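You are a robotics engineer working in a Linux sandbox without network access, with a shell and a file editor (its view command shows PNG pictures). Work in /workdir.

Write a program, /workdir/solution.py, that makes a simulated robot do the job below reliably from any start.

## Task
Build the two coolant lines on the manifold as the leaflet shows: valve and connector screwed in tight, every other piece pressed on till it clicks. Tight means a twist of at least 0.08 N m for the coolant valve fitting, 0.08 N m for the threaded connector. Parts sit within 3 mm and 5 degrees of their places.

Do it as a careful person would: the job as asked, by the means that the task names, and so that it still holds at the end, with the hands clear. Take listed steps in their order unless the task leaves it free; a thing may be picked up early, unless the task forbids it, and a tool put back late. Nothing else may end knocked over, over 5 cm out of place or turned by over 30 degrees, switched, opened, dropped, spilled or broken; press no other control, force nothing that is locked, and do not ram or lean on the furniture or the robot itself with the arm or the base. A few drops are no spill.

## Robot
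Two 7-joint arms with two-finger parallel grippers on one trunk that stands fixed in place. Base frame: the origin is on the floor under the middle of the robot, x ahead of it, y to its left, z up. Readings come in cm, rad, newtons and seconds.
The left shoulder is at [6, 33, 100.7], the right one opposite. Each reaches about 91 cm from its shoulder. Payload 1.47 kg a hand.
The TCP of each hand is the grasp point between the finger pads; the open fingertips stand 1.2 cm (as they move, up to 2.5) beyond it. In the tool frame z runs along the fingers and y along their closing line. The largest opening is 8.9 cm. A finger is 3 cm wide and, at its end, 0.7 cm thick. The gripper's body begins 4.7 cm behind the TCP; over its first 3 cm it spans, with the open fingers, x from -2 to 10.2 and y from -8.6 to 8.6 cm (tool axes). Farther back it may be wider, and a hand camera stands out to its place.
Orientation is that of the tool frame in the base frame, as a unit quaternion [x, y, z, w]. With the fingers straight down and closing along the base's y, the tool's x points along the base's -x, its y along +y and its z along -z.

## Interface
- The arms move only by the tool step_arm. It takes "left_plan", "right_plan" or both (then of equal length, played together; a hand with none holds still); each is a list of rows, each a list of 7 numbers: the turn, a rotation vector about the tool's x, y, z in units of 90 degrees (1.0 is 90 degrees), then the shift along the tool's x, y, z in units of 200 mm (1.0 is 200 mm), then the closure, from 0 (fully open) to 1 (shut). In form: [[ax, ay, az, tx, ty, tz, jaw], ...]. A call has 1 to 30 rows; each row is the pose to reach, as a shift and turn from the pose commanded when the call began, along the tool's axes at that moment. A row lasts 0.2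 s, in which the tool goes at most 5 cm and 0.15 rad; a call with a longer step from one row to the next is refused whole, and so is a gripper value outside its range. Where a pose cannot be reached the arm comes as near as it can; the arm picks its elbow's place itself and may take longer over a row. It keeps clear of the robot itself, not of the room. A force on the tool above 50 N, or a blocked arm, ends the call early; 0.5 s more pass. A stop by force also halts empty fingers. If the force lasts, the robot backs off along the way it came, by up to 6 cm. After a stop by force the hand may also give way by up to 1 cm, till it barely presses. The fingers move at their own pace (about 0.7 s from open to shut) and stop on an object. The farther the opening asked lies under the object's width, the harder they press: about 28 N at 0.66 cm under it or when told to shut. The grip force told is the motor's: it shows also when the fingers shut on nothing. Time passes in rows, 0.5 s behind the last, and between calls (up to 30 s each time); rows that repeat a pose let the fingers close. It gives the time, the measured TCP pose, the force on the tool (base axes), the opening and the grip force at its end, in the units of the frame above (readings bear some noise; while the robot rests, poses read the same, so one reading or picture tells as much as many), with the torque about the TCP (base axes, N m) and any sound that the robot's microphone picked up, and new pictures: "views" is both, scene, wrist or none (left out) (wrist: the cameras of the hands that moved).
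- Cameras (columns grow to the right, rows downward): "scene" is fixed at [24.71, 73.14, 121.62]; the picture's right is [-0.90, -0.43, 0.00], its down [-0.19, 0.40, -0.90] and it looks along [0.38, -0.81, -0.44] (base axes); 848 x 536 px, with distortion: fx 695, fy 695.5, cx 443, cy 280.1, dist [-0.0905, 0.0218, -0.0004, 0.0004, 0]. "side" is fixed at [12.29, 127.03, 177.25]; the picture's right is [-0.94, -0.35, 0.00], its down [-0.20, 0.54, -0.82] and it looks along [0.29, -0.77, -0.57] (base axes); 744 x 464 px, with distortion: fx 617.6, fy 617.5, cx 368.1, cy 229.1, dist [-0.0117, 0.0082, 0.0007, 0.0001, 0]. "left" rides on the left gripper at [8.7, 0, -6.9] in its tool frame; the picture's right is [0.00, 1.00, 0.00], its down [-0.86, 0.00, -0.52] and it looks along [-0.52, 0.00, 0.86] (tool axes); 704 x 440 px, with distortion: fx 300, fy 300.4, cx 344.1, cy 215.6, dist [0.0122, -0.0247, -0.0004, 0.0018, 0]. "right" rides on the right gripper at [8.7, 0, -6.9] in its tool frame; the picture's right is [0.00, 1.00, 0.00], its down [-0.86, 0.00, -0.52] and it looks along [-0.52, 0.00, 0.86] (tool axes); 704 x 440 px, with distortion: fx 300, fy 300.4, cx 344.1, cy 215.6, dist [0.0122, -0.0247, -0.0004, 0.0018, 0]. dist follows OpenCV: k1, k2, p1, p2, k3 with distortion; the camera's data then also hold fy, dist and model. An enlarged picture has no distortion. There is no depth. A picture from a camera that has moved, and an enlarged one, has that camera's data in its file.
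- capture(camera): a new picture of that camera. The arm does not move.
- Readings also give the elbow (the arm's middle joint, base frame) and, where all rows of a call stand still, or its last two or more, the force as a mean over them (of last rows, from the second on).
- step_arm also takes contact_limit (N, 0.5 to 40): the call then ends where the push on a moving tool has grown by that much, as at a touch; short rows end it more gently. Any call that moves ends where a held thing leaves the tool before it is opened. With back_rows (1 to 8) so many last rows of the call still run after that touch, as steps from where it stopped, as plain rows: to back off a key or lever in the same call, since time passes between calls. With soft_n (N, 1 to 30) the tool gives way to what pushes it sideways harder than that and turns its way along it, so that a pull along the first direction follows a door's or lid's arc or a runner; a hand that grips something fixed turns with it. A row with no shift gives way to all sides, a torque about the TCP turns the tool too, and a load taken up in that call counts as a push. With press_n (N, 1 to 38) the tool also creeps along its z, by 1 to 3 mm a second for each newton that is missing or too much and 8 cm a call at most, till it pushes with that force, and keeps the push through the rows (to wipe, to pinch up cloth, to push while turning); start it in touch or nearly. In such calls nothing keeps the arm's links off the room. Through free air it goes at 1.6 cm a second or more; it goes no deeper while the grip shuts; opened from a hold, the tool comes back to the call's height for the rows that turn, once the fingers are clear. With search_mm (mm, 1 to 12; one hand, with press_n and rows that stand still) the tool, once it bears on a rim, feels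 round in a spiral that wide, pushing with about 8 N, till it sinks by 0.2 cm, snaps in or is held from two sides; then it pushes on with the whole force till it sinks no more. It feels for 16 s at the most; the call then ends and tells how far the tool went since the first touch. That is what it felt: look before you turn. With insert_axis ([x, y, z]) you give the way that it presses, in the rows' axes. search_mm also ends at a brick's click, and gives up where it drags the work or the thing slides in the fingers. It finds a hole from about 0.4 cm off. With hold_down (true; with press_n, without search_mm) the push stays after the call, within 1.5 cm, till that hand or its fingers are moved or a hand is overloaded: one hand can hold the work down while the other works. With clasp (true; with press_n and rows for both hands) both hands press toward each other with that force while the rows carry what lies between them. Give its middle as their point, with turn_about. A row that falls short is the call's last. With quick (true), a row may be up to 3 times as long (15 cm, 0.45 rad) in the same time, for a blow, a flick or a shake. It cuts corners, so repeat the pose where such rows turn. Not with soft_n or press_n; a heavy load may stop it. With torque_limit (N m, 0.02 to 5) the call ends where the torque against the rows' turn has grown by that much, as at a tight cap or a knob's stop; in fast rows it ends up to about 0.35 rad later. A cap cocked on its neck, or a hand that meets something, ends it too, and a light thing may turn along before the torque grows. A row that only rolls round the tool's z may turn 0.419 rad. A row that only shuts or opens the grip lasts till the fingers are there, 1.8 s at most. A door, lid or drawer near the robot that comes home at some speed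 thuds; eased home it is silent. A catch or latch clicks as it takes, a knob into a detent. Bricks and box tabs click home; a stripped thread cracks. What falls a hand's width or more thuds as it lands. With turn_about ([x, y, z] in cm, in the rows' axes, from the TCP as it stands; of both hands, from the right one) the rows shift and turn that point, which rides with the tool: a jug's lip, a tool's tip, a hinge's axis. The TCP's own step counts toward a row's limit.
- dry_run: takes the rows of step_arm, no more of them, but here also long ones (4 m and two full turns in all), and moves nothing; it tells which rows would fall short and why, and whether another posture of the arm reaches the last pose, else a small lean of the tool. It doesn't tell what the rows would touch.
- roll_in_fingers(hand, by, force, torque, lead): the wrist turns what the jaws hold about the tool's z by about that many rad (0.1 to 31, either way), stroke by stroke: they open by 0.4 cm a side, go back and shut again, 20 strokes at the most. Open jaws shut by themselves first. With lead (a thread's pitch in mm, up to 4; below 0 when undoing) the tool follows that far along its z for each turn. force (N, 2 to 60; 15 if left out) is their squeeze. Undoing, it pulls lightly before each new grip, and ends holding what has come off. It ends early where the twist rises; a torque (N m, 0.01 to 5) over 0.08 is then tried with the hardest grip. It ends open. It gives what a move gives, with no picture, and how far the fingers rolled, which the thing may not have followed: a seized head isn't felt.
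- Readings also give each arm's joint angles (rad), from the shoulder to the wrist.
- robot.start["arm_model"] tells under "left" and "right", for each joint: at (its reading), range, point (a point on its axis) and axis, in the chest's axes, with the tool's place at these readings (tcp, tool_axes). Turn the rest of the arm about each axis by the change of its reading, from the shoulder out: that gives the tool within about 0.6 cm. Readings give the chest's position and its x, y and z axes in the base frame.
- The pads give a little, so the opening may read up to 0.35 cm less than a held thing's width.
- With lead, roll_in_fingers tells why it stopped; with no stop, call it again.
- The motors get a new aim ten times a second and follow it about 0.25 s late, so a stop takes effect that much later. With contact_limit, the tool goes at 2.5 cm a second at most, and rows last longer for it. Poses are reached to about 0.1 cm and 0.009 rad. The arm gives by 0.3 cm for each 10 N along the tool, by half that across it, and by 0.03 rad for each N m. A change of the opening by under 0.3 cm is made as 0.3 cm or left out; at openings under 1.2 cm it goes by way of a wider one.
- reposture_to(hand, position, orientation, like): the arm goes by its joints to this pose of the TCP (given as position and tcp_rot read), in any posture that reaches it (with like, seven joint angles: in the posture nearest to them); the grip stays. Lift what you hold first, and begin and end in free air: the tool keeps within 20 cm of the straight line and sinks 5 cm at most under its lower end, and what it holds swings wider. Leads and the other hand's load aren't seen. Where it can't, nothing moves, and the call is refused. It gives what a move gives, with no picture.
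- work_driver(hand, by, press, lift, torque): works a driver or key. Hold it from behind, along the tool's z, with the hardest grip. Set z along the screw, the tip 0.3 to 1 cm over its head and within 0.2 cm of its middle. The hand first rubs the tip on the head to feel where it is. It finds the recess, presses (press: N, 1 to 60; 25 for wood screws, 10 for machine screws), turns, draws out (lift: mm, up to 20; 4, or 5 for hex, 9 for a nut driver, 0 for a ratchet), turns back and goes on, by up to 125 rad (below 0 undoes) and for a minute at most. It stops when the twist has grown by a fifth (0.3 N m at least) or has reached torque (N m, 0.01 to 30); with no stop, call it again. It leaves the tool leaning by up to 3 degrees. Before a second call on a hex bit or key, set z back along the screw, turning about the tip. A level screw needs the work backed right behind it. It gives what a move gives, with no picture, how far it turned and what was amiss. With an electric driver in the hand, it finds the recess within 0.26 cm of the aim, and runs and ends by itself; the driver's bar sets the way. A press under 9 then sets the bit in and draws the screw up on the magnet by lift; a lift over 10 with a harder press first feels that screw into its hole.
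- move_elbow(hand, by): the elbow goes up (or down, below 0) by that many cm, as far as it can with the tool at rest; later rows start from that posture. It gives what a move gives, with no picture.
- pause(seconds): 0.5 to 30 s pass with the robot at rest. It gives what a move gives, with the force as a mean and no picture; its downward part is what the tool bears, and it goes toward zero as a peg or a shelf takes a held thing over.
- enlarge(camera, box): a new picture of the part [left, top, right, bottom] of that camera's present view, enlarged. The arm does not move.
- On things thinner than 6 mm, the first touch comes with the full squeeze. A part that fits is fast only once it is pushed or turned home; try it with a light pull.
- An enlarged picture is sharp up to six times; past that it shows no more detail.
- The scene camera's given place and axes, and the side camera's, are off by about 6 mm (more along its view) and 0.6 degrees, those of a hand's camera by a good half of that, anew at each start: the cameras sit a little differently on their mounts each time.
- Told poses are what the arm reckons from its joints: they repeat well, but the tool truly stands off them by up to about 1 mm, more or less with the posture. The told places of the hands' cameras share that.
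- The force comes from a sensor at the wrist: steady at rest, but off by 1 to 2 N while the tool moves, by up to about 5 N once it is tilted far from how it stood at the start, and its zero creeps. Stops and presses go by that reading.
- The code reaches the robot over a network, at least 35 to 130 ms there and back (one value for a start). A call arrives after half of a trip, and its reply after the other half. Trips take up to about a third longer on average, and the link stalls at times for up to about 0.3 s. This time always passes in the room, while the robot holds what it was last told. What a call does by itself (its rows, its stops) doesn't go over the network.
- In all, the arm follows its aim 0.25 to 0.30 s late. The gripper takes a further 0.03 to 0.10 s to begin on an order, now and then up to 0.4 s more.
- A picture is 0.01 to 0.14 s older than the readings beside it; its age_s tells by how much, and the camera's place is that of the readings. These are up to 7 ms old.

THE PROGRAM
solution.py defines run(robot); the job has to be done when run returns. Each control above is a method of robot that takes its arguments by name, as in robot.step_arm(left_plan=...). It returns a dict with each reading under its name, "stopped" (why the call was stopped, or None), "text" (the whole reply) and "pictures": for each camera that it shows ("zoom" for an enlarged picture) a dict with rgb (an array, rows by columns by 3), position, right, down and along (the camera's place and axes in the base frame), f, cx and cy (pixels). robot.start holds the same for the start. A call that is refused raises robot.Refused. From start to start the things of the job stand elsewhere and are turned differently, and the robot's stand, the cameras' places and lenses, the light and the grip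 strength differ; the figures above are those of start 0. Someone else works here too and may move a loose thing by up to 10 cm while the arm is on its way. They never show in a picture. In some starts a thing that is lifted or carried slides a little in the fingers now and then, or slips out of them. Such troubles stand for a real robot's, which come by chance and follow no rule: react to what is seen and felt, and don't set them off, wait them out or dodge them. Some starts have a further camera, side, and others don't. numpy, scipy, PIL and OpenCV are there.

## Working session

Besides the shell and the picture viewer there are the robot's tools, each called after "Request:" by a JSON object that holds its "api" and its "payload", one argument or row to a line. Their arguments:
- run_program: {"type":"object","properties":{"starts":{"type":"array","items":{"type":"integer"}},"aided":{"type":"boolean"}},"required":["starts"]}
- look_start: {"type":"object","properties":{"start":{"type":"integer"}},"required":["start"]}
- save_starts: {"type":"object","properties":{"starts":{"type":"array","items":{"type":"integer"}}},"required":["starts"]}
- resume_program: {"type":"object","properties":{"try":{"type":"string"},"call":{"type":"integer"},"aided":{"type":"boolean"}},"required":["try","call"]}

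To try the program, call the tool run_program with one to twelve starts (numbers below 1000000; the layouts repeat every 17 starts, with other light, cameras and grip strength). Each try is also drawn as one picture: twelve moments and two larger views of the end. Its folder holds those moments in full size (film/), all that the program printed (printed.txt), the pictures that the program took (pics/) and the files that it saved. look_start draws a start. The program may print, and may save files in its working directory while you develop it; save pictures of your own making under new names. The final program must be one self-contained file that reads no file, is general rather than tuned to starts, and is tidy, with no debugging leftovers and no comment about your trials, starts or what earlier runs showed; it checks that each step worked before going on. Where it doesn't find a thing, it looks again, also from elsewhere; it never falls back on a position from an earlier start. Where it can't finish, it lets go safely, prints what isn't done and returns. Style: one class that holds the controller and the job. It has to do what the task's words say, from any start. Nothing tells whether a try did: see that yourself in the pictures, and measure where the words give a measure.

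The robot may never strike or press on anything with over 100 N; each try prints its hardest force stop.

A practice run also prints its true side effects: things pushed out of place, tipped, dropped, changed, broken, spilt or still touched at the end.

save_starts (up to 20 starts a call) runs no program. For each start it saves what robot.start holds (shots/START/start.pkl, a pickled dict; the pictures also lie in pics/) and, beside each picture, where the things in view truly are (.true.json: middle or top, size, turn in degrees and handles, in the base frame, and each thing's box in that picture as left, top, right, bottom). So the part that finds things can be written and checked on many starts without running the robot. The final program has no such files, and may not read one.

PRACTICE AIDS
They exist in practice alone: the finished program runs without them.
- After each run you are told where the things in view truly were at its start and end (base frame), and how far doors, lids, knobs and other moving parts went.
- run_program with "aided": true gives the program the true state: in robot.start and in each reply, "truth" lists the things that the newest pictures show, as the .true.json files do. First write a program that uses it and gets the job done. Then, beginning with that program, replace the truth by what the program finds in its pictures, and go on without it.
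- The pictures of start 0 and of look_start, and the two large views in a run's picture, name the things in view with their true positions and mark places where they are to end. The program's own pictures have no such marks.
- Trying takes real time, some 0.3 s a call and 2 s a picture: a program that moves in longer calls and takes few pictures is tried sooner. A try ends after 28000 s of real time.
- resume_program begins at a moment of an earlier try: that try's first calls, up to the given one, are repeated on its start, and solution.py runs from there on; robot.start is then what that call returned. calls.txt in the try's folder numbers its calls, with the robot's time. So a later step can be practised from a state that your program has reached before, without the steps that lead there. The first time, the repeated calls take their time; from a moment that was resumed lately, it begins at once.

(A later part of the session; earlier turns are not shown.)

View /workdir/v/scenes0.png

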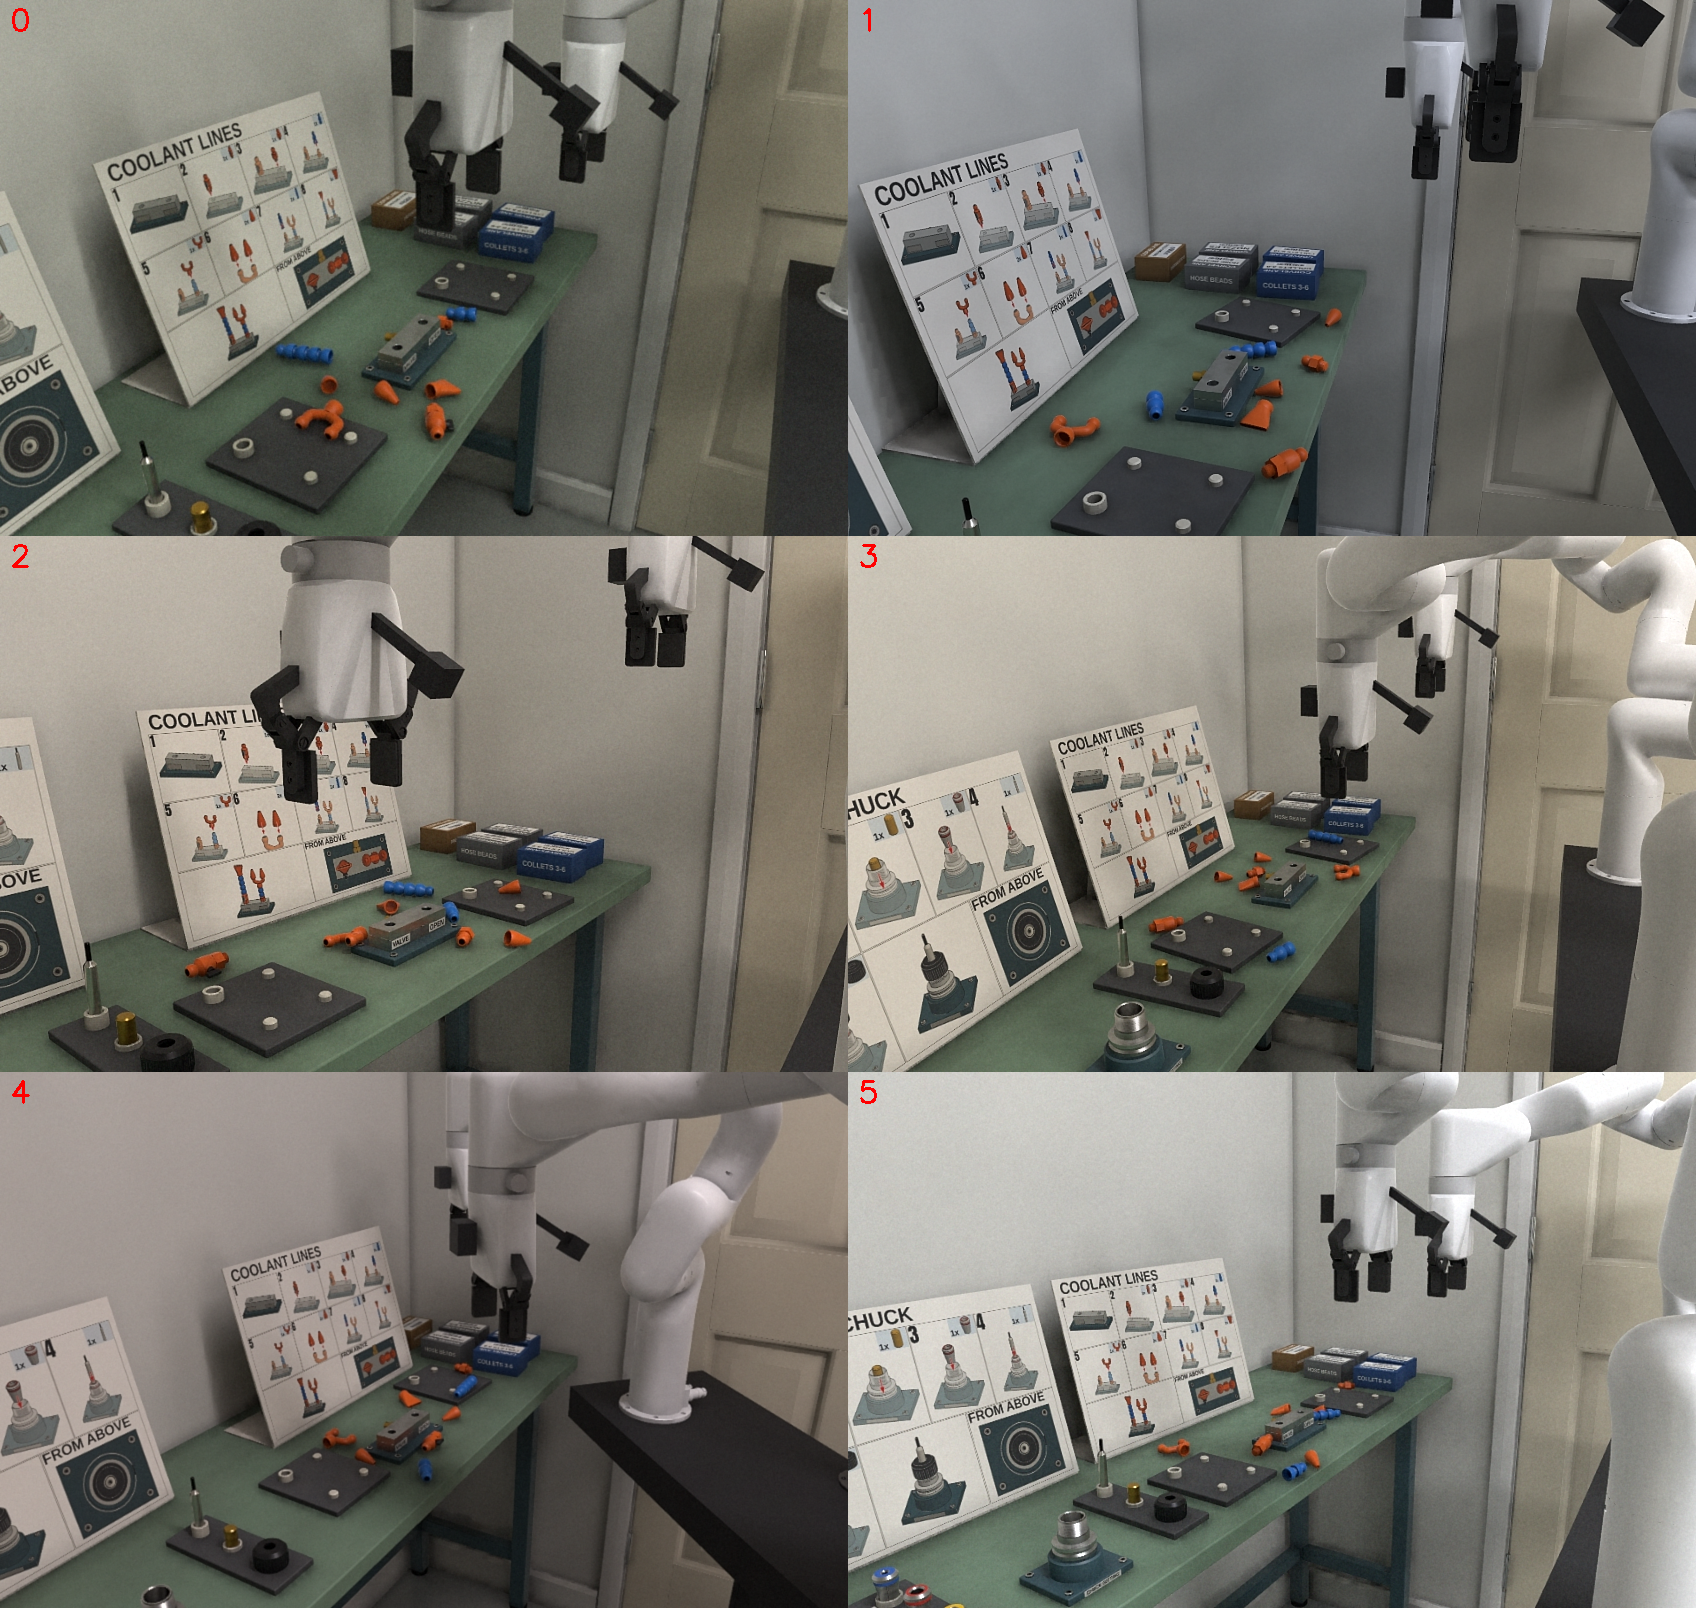

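View /workdir/v/scenes1.png

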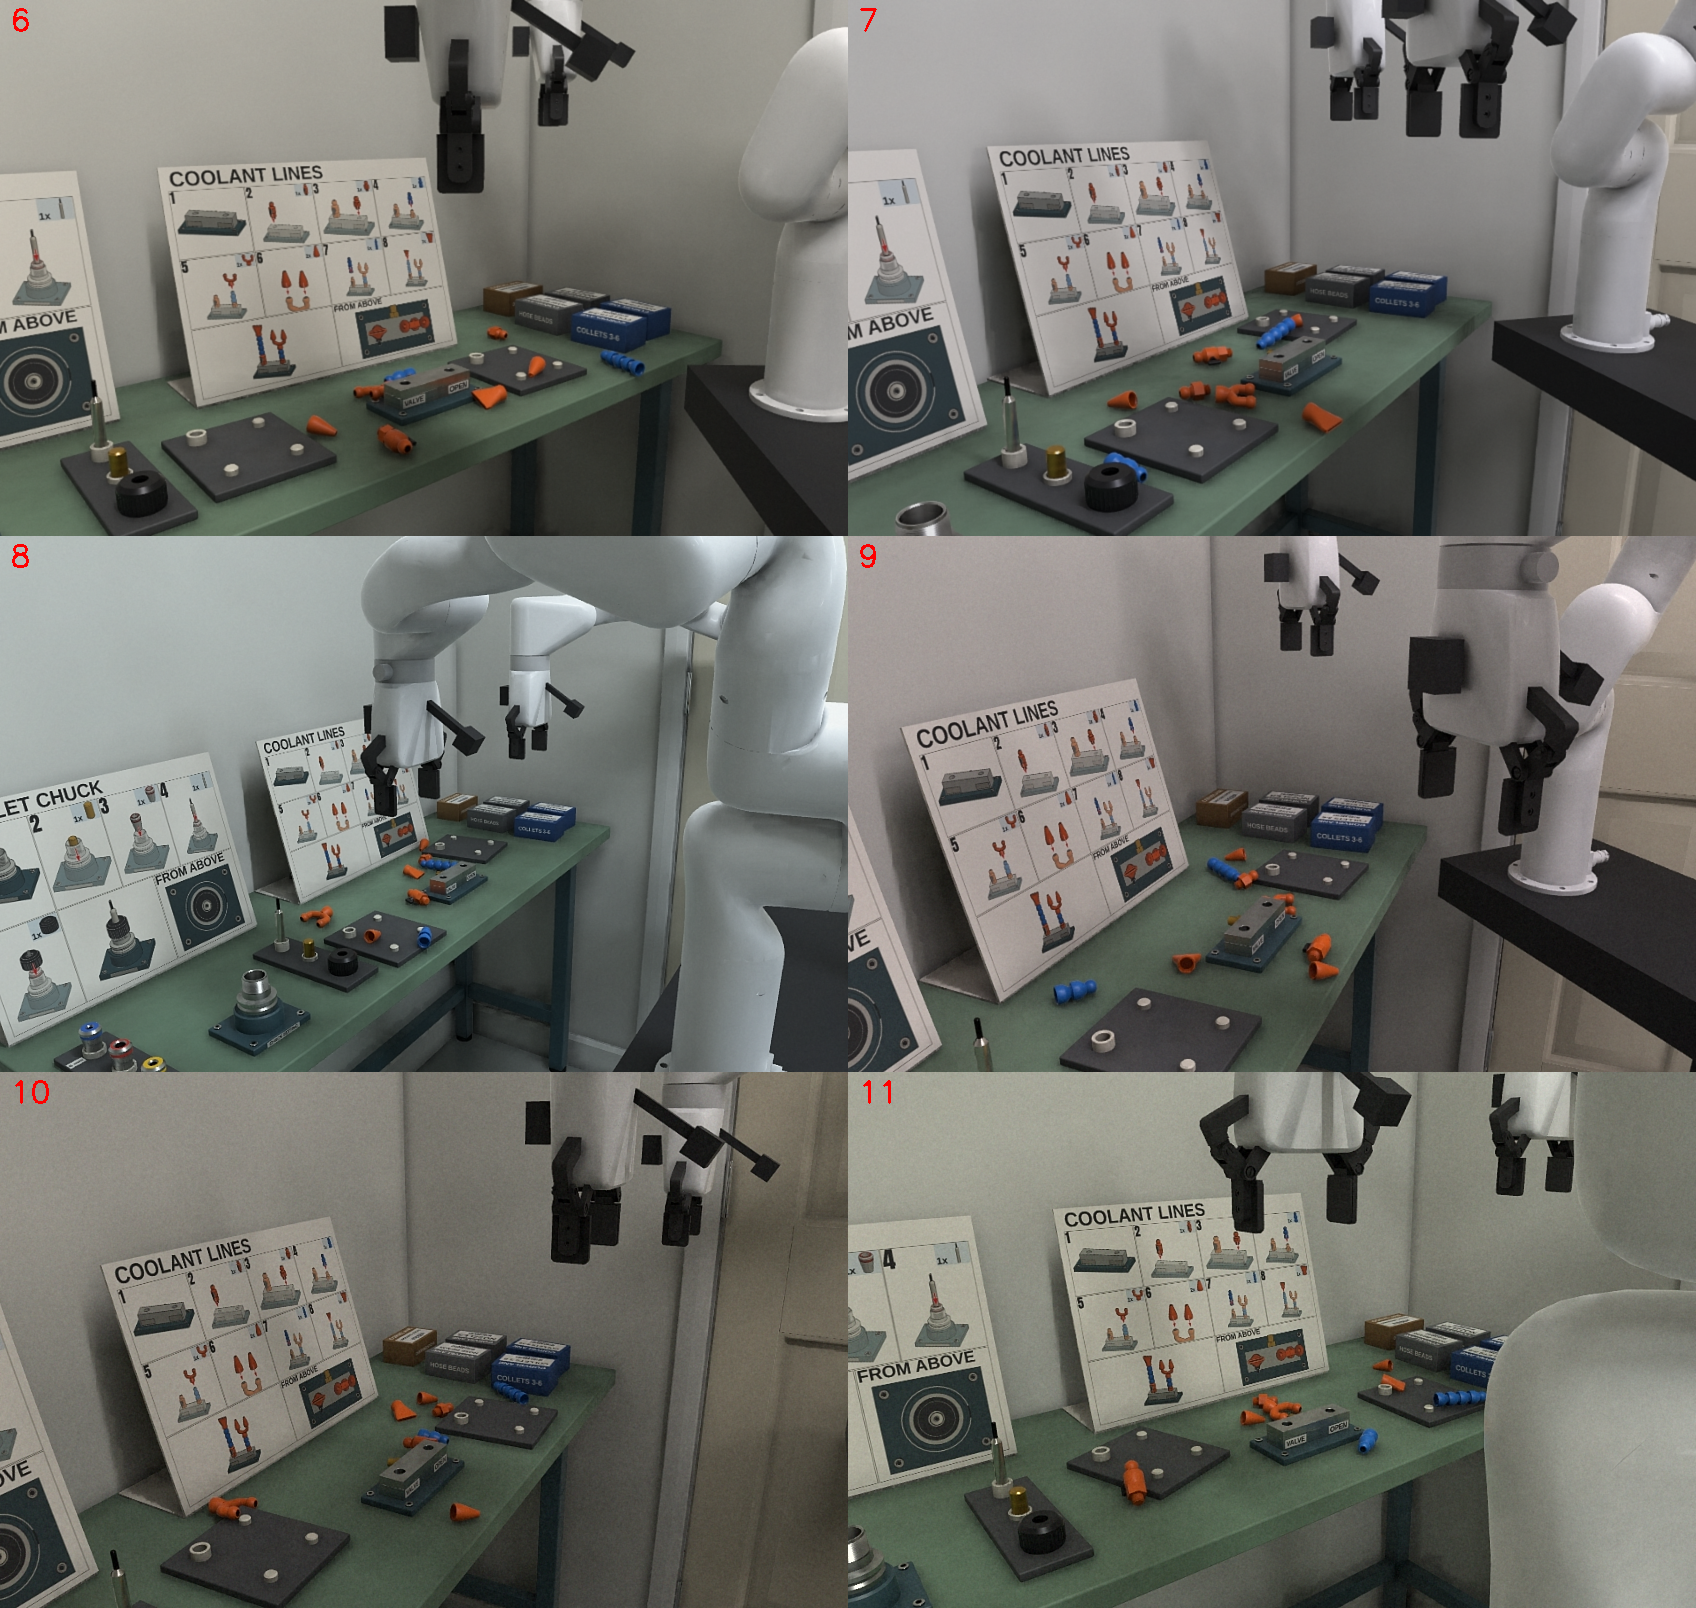

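View /workdir/v/scenes2.png

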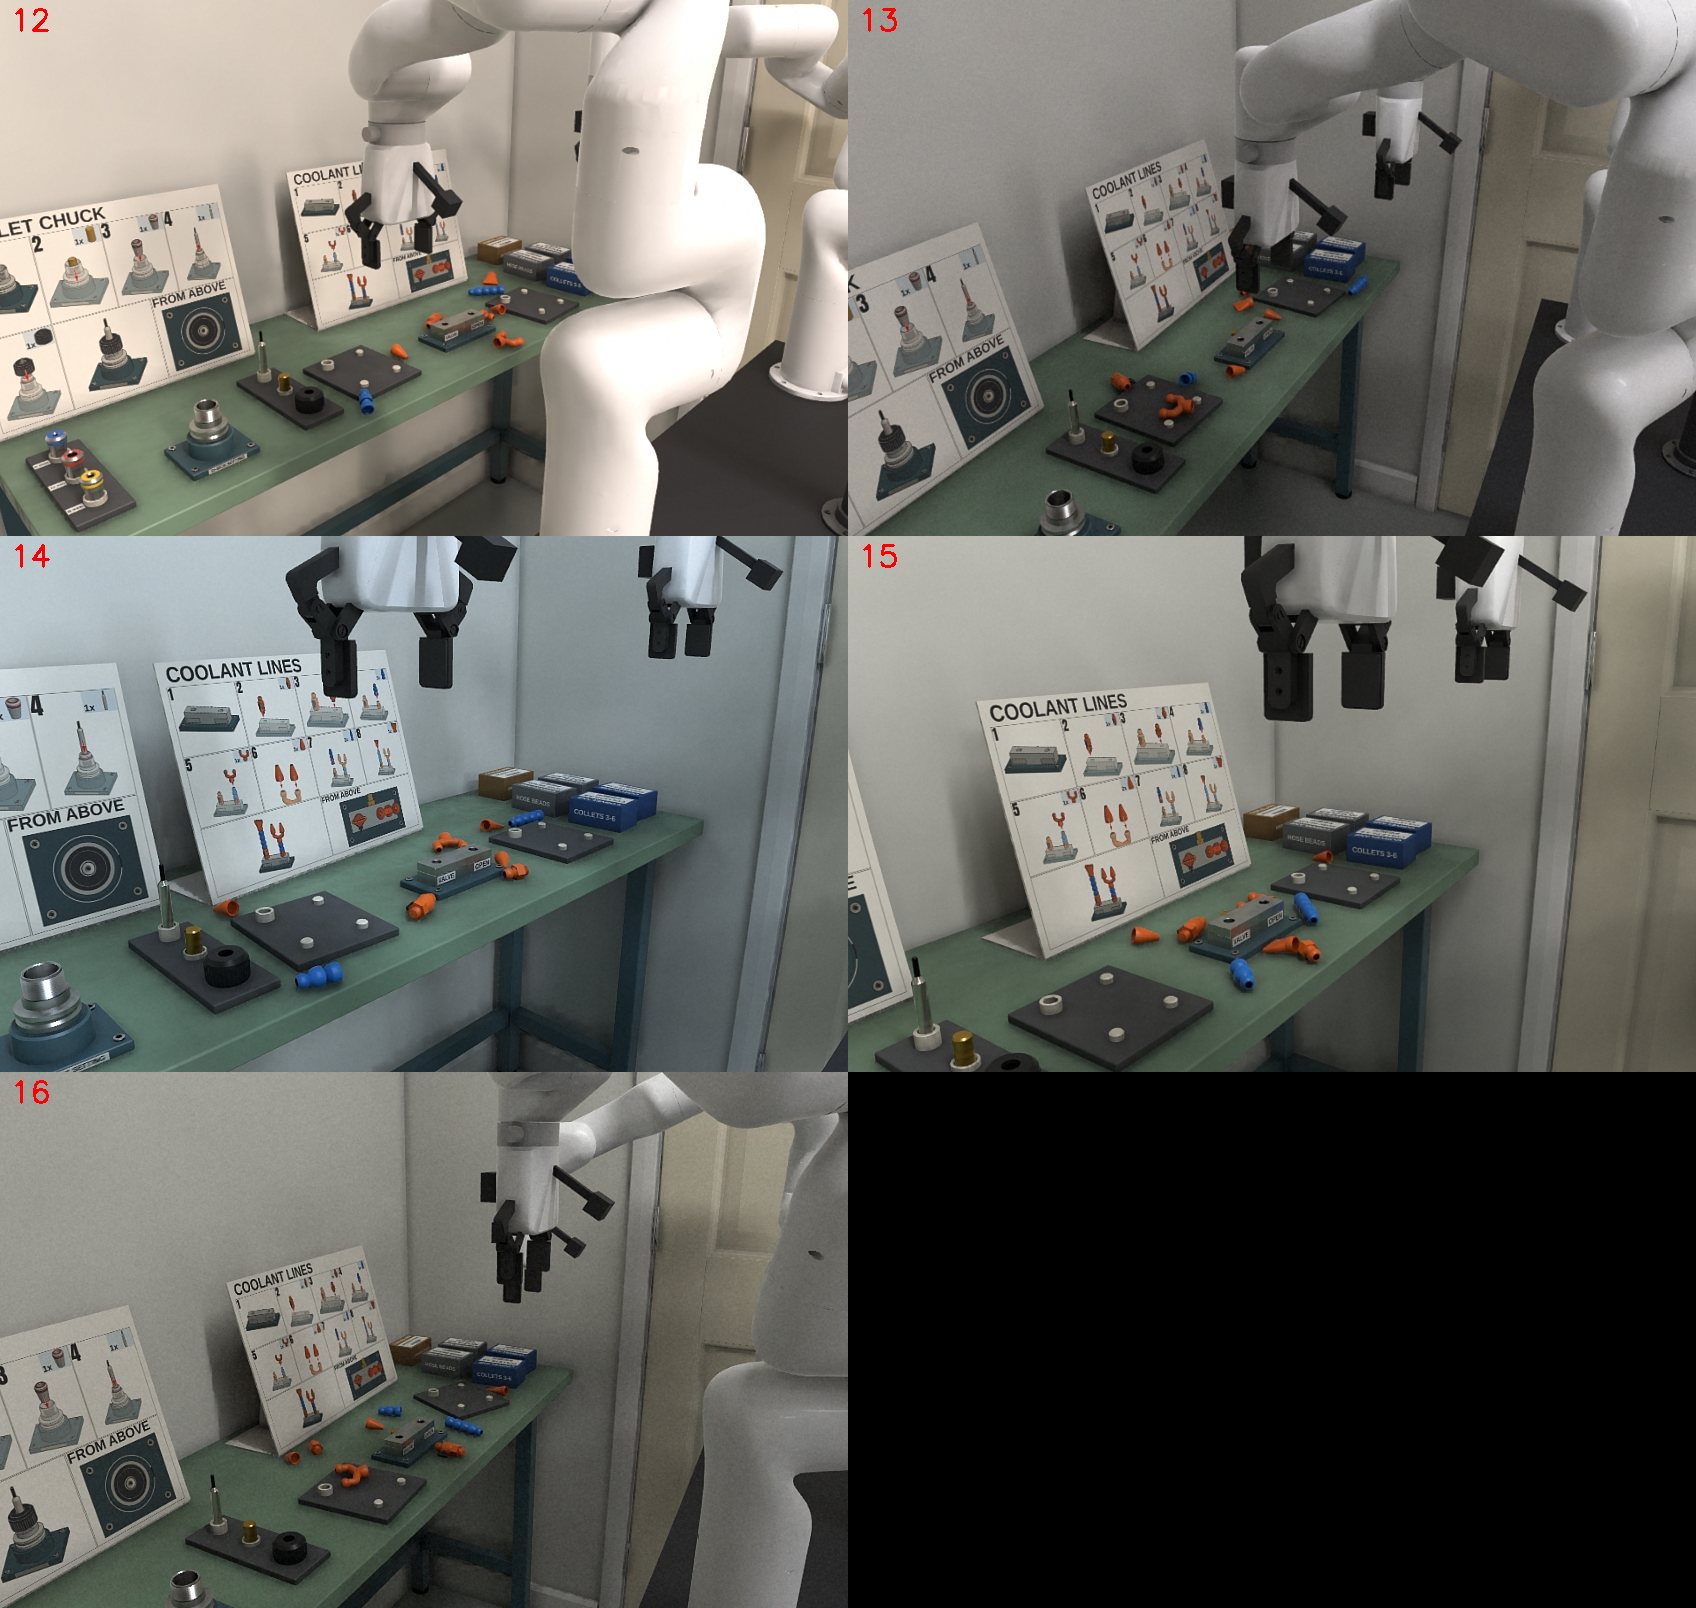

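```bash
cd /workdir; cat > tr.py <<'E'
import json,glob
def truth(s):
    out=[]
    for f in sorted(glob.glob(f'shots/{s}/pics/*.true.json')):
        for t in json.load(open(f))['things']:
            t={k:v for k,v in t.items() if k!='box'}
            if t not in out: out.append(t)
    return out
if __name__=='__main__':
  for s in range(17):
    print('==',s)
    for t in sorted(truth(s),key=lambda t:t['name']):
        if s==0 or any(k in t['name'] for k in ('hose','nozzle','valve','conn','branch','manif')):
            print('  ',t['name'][:14].ljust(14),t['centre'],t['yaw'],t['tilt'],t['foot_top_z'] if s<2 else '', {k:v for k,v in t.items() if k not in('name','centre','yaw','tilt','foot_top_z','size')} or '', t['size'] if s==0 else '')
E
python3 tr.py
```

```text
== 0
   chuck parts bo [64.0, 41.7, 73.2] -90.0 0 [72.0, 74.5]  [7.2, 19.0, 2.5]
   coolant valve  [52.1, 17.0, 72.9] -149.0 90 [71.5, 74.4]  [2.2, 3.2, 5.4]
   depth stop     [64.8, 41.7, 74.5] -90.0 0 [73.0, 76.0]  [1.7, 1.7, 3.0]
   flat nozzle    [54.9, 10.9, 72.8] -21.0 105 [71.3, 74.2]  [3.4, 2.0, 3.6]
   hose board     [62.0, -17.3, 73.0] -90.0 0 [72.0, 74.1]  [13.2, 15.0, 2.1]
   hose board     [64.1, 27.7, 73.0] -92.0 0 [72.0, 74.1]  [13.2, 15.0, 2.1]
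   knurled chuck  [58.2, 41.7, 74.3] -90.0 0 [73.0, 75.6]  [4.2, 4.2, 2.6]
   long hose piec [74.7, 11.9, 73.0] 12.0 90 [72.0, 74.0]  [2.0, 2.0, 7.7]
   long steel bla [70.6, 41.7, 77.2] -90.0 0 [73.0, 81.5]  [1.2, 1.2, 8.5]
   round nozzle   [68.2, 15.7, 72.8] -95.0 106 [71.1, 74.4]  [2.0, 2.0, 3.2]
   round nozzle   [60.0, 14.8, 72.8] 27.0 106 [71.1, 74.4]  [2.0, 2.0, 3.2]
   short hose pie [60.2, -6.9, 73.0] 15.0 91 [72.0, 74.1]  [2.0, 2.0, 4.3]
   spares box     [62.0, -32.8, 74.2] 4.0 0 [72.0, 76.5]  [10.0, 6.5, 4.5]
   spares box     [63.0, -41.8, 74.2] -3.0 0 [72.0, 76.5]  [10.0, 6.5, 4.5]
   threaded conne [61.8, -3.1, 73.0] 103.0 90 [72.0, 73.9]  [2.2, 1.9, 3.6]
   two-way branch [63.4, 23.3, 73.9] 179.0 95 [72.7, 75.1]  [5.5, 2.0, 4.5]
== 1
   coolant valve  [56.3, 18.9, 72.9] -36.0 90 [71.5, 74.4]  
   flat nozzle    [61.0, 10.2, 72.8] 169.0 105 [71.3, 74.2]  
   hose board     [68.5, -18.3, 73.0] -105.0 0 [72.0, 74.1]  
   hose board     [66.6, 27.1, 73.0] -96.0 0 [72.0, 74.1]  
   long hose piec [66.8, -5.8, 73.0] -60.0 90 [71.7, 74.3]  
   round nozzle   [61.5, 3.9, 72.8] 82.0 106 [70.9, 74.6]  
   round nozzle   [57.5, -20.4, 72.8] 177.0 106 [70.9, 74.6]  
   short hose pie [73.4, 11.2, 73.0] 24.0 91 [71.5, 74.4]  
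   threaded conne [57.2, -4.4, 73.0] 69.0 90 [72.0, 73.9]  
   two-way branch [80.6, 18.2, 72.9] 7.0 95 [71.7, 74.1]  
== 2
   coolant valve  [74.0, 21.5, 72.9] -178.0 90   
   flat nozzle    [71.9, -7.4, 72.8] 49.0 105   
   hose board     [62.0, 22.7, 73.0] -90.0 0   
   hose board     [60.0, -20.5, 73.0] -93.0 0   
   long hose piec [74.2, -14.6, 73.0] -159.0 90   
   round nozzle   [50.4, -7.4, 72.8] -168.0 106   
   round nozzle   [60.7, -21.9, 73.8] 33.0 106   
   short hose pie [62.5, -9.6, 73.0] -134.0 91   
   threaded conne [56.1, -3.8, 73.0] -156.0 90   
   two-way branch [67.1, 5.6, 73.2] -179.0 86   
== 3
   coolant valve  [73.9, 11.1, 72.9] -41.0 90   
   flat nozzle    [68.7, -8.8, 72.8] 119.0 105   
   hose board     [64.2, 12.3, 73.0] -100.0 0   
   hose board     [61.3, -33.7, 73.0] -102.0 0   
   long hose piec [63.1, -35.0, 74.0] 167.0 90   
   round nozzle   [74.5, -10.4, 72.8] -81.0 106   
   round nozzle   [71.8, -22.2, 72.8] 173.0 106   
   short hose pie [53.5, 13.8, 73.0] 158.0 91   
   threaded conne [69.7, -14.0, 73.0] 147.0 90   
   two-way branch [54.1, -20.4, 72.9] 113.0 95   
== 4
   coolant valve  [46.7, -33.5, 73.2] -39.0 90   
   flat nozzle    [46.8, -51.5, 72.8] -150.0 105   
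   hose board     [38.4, -57.6, 73.0] -139.0 0   
   hose board     [65.3, -27.3, 73.0] -136.0 0   
   long hose piec [35.8, -51.5, 74.0] 50.0 90   
   round nozzle   [58.3, -31.5, 72.8] -134.0 106   
   round nozzle   [41.2, -42.8, 72.8] -51.0 106   
   short hose pie [50.4, -24.8, 73.0] 81.0 91   
   threaded conne [33.3, -60.8, 74.0] 44.0 90   
   two-way branch [62.1, -39.1, 72.9] -52.0 95   
== 5
   coolant valve  [67.5, 4.1, 73.1] 25.0 78   
   flat nozzle    [75.2, -14.8, 72.8] 111.0 105   
   hose board     [67.0, -27.3, 73.0] -90.0 0   
   hose board     [67.0, 17.7, 73.0] -90.0 0   
   long hose piec [66.6, -15.5, 73.0] -38.0 90   
   round nozzle   [56.8, 4.6, 72.8] 99.0 106   
   round nozzle   [68.6, -17.5, 72.8] 159.0 106   
   short hose pie [57.0, 9.9, 73.0] -97.0 91   
   threaded conne [71.7, -35.9, 73.0] 123.0 90   
   two-way branch [79.1, 11.8, 72.9] 73.0 95   
== 6
   coolant valve  [53.2, -23.7, 72.9] -142.0 90   
   flat nozzle    [43.2, -36.9, 72.9] 127.0 95   
   hose board     [39.5, -49.2, 73.0] -138.0 0   
   hose board     [69.0, -20.6, 73.0] -136.0 0   
   long hose piec [24.5, -51.0, 73.0] 32.0 90   
   round nozzle   [62.1, -26.5, 72.8] 33.0 106   
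   round nozzle   [37.2, -45.2, 73.8] 67.0 106   
   short hose pie [55.4, -42.8, 73.0] 41.0 91   
   threaded conne [42.0, -65.1, 73.0] -131.0 90   
   two-way branch [57.5, -37.6, 73.1] 132.0 86   
== 7
   coolant valve  [60.4, -43.7, 72.9] 101.0 90   
   flat nozzle    [52.3, -20.7, 72.8] -139.0 105   
   hose board     [44.8, -57.1, 73.0] -131.0 0   
   hose board     [67.0, -20.7, 73.0] -135.0 0   
   long hose piec [50.3, -50.1, 73.5] 120.0 103   
   round nozzle   [73.0, -30.8, 72.8] 15.0 106   
   round nozzle   [46.6, -54.7, 73.8] 39.0 106   
   short hose pie [72.8, -13.3, 73.0] 37.0 91   
   threaded conne [64.4, -31.4, 73.0] 99.0 90   
   two-way branch [60.0, -29.2, 72.9] -100.0 95   
== 8
   coolant valve  [64.3, 4.4, 72.9] 70.0 90   
   flat nozzle    [72.5, -6.4, 72.8] -81.0 105   
   hose board     [71.5, -25.0, 73.0] -83.0 0   
   hose board     [60.1, 19.1, 73.0] -91.0 0   
   long hose piec [70.0, -11.9, 73.0] 13.0 90   
   round nozzle   [60.4, 21.6, 73.8] -81.0 106   
   round nozzle   [80.1, -20.9, 72.8] -29.0 106   
   short hose pie [53.1, 18.1, 74.0] -60.0 90   
   threaded conne [74.4, -13.5, 73.0] 2.0 90   
   two-way branch [74.0, 19.4, 72.9] 176.0 95   
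== 9
   coolant valve  [45.8, -30.6, 72.9] -44.0 90   
   flat nozzle    [60.8, -34.3, 72.8] -16.0 105   
   hose board     [35.8, -53.1, 73.0] -139.0 0   
   hose board     [67.0, -20.7, 73.0] -135.0 0   
   long hose piec [47.7, -57.8, 73.0] 103.0 90   
   round nozzle   [47.0, -25.7, 72.8] 135.0 106   
   round nozzle   [44.1, -63.7, 72.8] -73.0 106   
   short hose pie [73.7, -32.3, 73.0] -173.0 91   
   threaded conne [46.2, -52.9, 73.2] -80.0 70   
   two-way branch [45.1, -43.8, 72.9] -111.0 95   
== 10
   coolant valve  [69.5, -1.0, 73.9] 99.0 90   
   flat nozzle    [79.5, -12.5, 72.8] -120.0 105   
   hose board     [65.0, -16.5, 73.0] -87.0 0   
   long hose piec [67.4, -26.8, 73.0] -121.0 90   
   round nozzle   [57.8, 9.5, 72.8] -179.0 106   
   round nozzle   [78.3, -18.9, 72.8] -81.0 106   
   short hose pie [70.2, -5.8, 73.0] -179.0 91   
   threaded conne [73.9, -15.6, 73.0] -20.0 90   
   two-way branch [82.6, 21.5, 73.1] -77.0 86   
== 11
   coolant valve  [63.0, 24.9, 73.5] 92.0 61   
   flat nozzle    [67.5, -21.3, 73.8] -52.0 105   
   hose board     [62.2, -22.3, 73.0] -92.0 0   
   hose board     [69.5, 19.4, 73.0] -70.0 0   
   long hose piec [56.5, -24.0, 74.0] -118.0 90   
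   round nozzle   [71.6, 2.2, 72.8] -59.0 106   
   round nozzle   [76.8, -28.5, 72.8] -26.0 106   
   short hose pie [55.7, -4.1, 73.0] 123.0 91   
   threaded conne [75.6, -2.8, 73.0] -38.0 90   
   two-way branch [71.6, -2.4, 72.9] -66.0 95   
== 12
   coolant valve  [68.2, -10.2, 72.9] -158.0 90   
   flat nozzle    [77.1, -37.2, 72.8] -146.0 105   
   hose board     [62.5, 13.1, 73.0] -87.0 0   
   hose board     [61.3, -32.0, 73.0] -86.0 0   
   long hose piec [72.6, -30.3, 73.0] 147.0 90   
   round nozzle   [62.9, 4.0, 72.8] -132.0 106   
   round nozzle   [64.4, -24.0, 72.8] -31.0 106   
   short hose pie [53.4, 19.9, 73.4] 150.0 78   
   threaded conne [63.5, -19.4, 73.0] -73.0 90   
   two-way branch [53.4, -13.2, 72.9] -1.0 95   
== 13
   coolant valve  [74.1, 16.3, 73.3] -68.0 80   
   flat nozzle    [71.0, -18.8, 72.8] 137.0 105   
   hose board     [65.2, 19.0, 73.0] -93.0 0   
   hose board     [63.0, -28.5, 73.0] -95.0 0   
   long hose piec [53.4, -37.3, 73.0] 87.0 90   
   round nozzle   [59.8, 4.2, 72.8] 155.0 106   
   round nozzle   [63.5, -17.0, 72.8] -121.0 106   
   short hose pie [65.1, 10.6, 73.4] -155.0 112   
   threaded conne [73.9, -24.9, 73.0] 0.0 90   
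   two-way branch [61.7, 19.0, 73.9] 108.0 95   
== 14
   coolant valve  [62.6, 16.4, 72.9] 22.0 90   
   flat nozzle    [78.8, -16.3, 72.8] 11.0 105   
   hose board     [67.7, 28.3, 73.0] -94.0 0   
   hose board     [67.0, -17.3, 73.0] -90.0 0   
   long hose piec [76.3, -22.8, 73.0] 86.0 90   
   round nozzle   [79.1, 33.1, 72.8] 59.0 106   
   round nozzle   [65.4, -3.1, 72.8] 66.0 106   
   short hose pie [57.2, 35.5, 73.0] 75.0 91   
   threaded conne [61.4, -0.9, 73.0] 161.0 90   
   two-way branch [76.9, -3.9, 72.9] -122.0 95   
== 15
   coolant valve  [73.4, 8.6, 72.9] 13.0 90   
   flat nozzle    [61.3, 6.0, 72.8] 95.0 105   
   hose board     [67.0, -17.3, 73.0] -90.0 0   
   hose board     [67.0, 27.7, 73.0] -90.0 0   
   long hose piec [64.6, -4.8, 73.0] -135.0 90   
   round nozzle   [76.7, 12.8, 72.8] -167.0 106   
   round nozzle   [75.0, -26.6, 72.8] 41.0 106   
   short hose pie [60.2, 15.2, 73.0] 141.0 91   
   threaded conne [57.6, 6.1, 73.0] -122.0 90   
   two-way branch [71.5, -3.6, 72.9] 104.0 95   
== 16
   coolant valve  [54.7, 0.0, 72.9] 88.0 90   
   flat nozzle    [58.9, -30.3, 72.9] 86.0 95   
   hose board     [63.9, -23.1, 73.0] -115.0 0   
   hose board     [60.0, 17.4, 73.0] -86.0 0   
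   long hose piec [56.7, -10.1, 73.0] 168.0 90   
   round nozzle   [77.1, 13.9, 72.8] -65.0 106   
   round nozzle   [71.9, -3.9, 72.8] 152.0 106   
   short hose pie [72.9, -10.4, 73.0] 20.0 91   
   threaded conne [75.6, 9.2, 73.0] 55.0 90   
   two-way branch [63.0, 15.9, 74.0] 140.0 90   
```

Request:
{"api": "look_start", "payload": {
  "start": 6
}}

```text
clock: 0.0
left_position: [45.69, -7.46, 102.2]
left_tcp_rot: [0.0, 1.0, 0.0, 0.0]
left_ft_force: [0.0, 0.0, 0.0]
left_ft_torque: [0.0, 0.0, 0.0]
left_gripper_width: 8.88
left_gripper_force: 0.1
left_joint angles: [0.712, 0.312, 0.101, 1.485, -0.031, 1.346, -2.325]
left_elbow: [16.19, 23.5, 127.01]
right_position: [35.04, -52.58, 107.34]
right_tcp_rot: [-0.001, 1.0, 0.0, 0.0]
right_ft_force: [0.0, 0.0, 0.0]
right_ft_torque: [0.0, 0.0, 0.0]
right_gripper_width: 8.88
right_gripper_force: 0.2
right_joint angles: [-0.96, -0.459, 0.284, 2.155, 0.126, 1.431, 2.421]
right_elbow: [2.39, -25.21, 129.22]
chest position: [0.0, -0.01, 100.7]
chest axes: [[1.0, 0.0004, 0.0], [-0.0004, 1.0, 0.0], [0.0, 0.0, 1.0]]
pictures: runs/002_start6/pics/000_scene.png, runs/002_start6/pics/000_right.png, runs/002_start6/pics/000_left.png, runs/002_start6/pics/000_side.png
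```

View /workdir/runs/002_start6/pics/000_left.png

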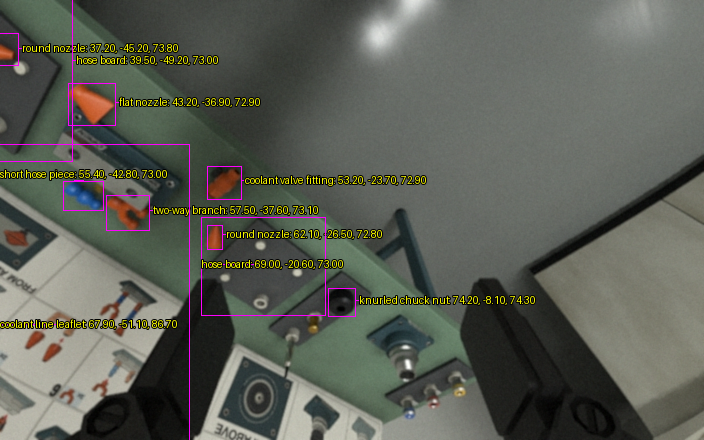

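View /workdir/runs/002_start6/pics/000_side.png

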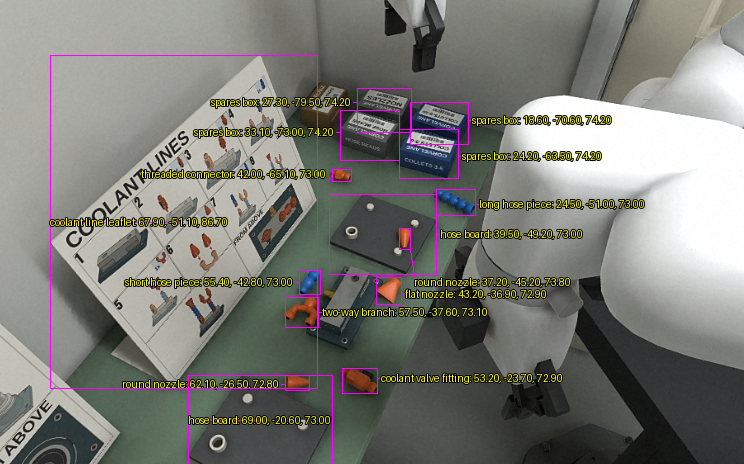

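```bash
cd /workdir; python3 -c "
import pickle,cv2,numpy as np
for k in range(3):
  rows=[]
  for s in range(k*6,min(17,k*6+6)):
    d=pickle.load(open(f'shots/{s}/start.pkl','rb'))
    r=[]
    for c in ('right','left'):
        im=d['pictures'][c]['rgb'][:,:,::-1][60:380].copy()
        cv2.putText(im,str(s),(10,30),0,1,(0,0,255),2); r.append(im)
    rows.append(np.hstack(r))
  cv2.imwrite(f'v/hands{k}.png',np.vstack(rows))
"
```

```text
(no output)
```

View /workdir/v/hands1.png

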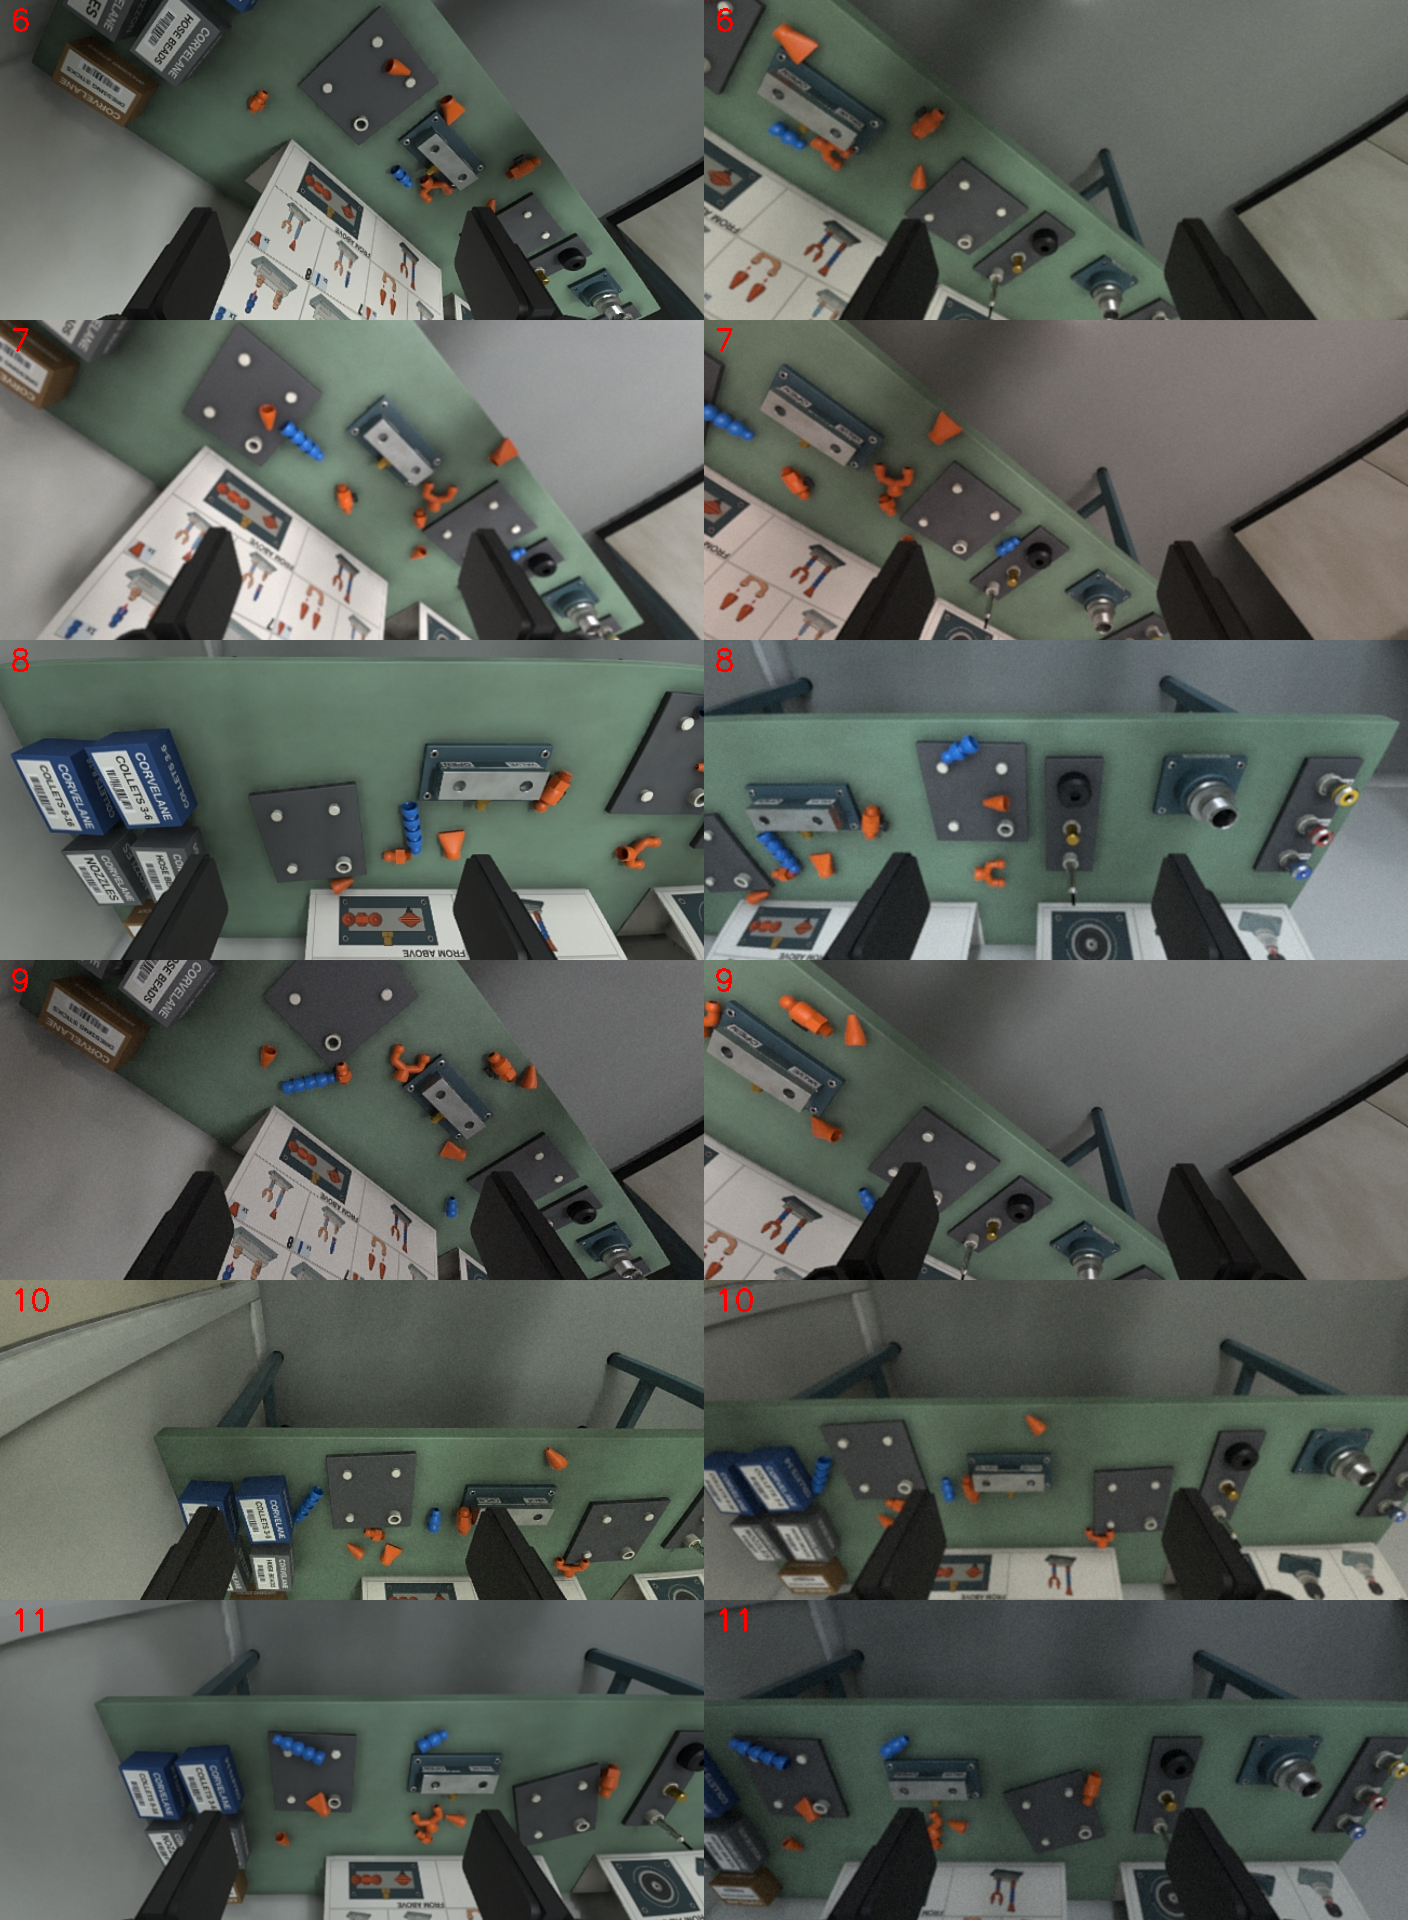

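```bash
cd /workdir; cat > solution.py <<'E'
import numpy as np, pickle
from scipy.spatial.transform import Rotation as Rot
def run(robot):
    print(robot.start.get('truth'))
    r=robot.enlarge(camera='scene', box=[120,140,400,430])
    print({k:v for k,v in r.items() if k!='pictures'})
    print({k:(v if k!='rgb' else v.shape) for k,v in r['pictures']['zoom'].items()})
    for b in ([130,190,260,280],[250,170,380,260],[140,255,280,345],[250,235,390,325],[160,340,300,430],[260,310,400,400]):
        robot.enlarge(camera='scene', box=b)
E
```

```text
(no output)
```

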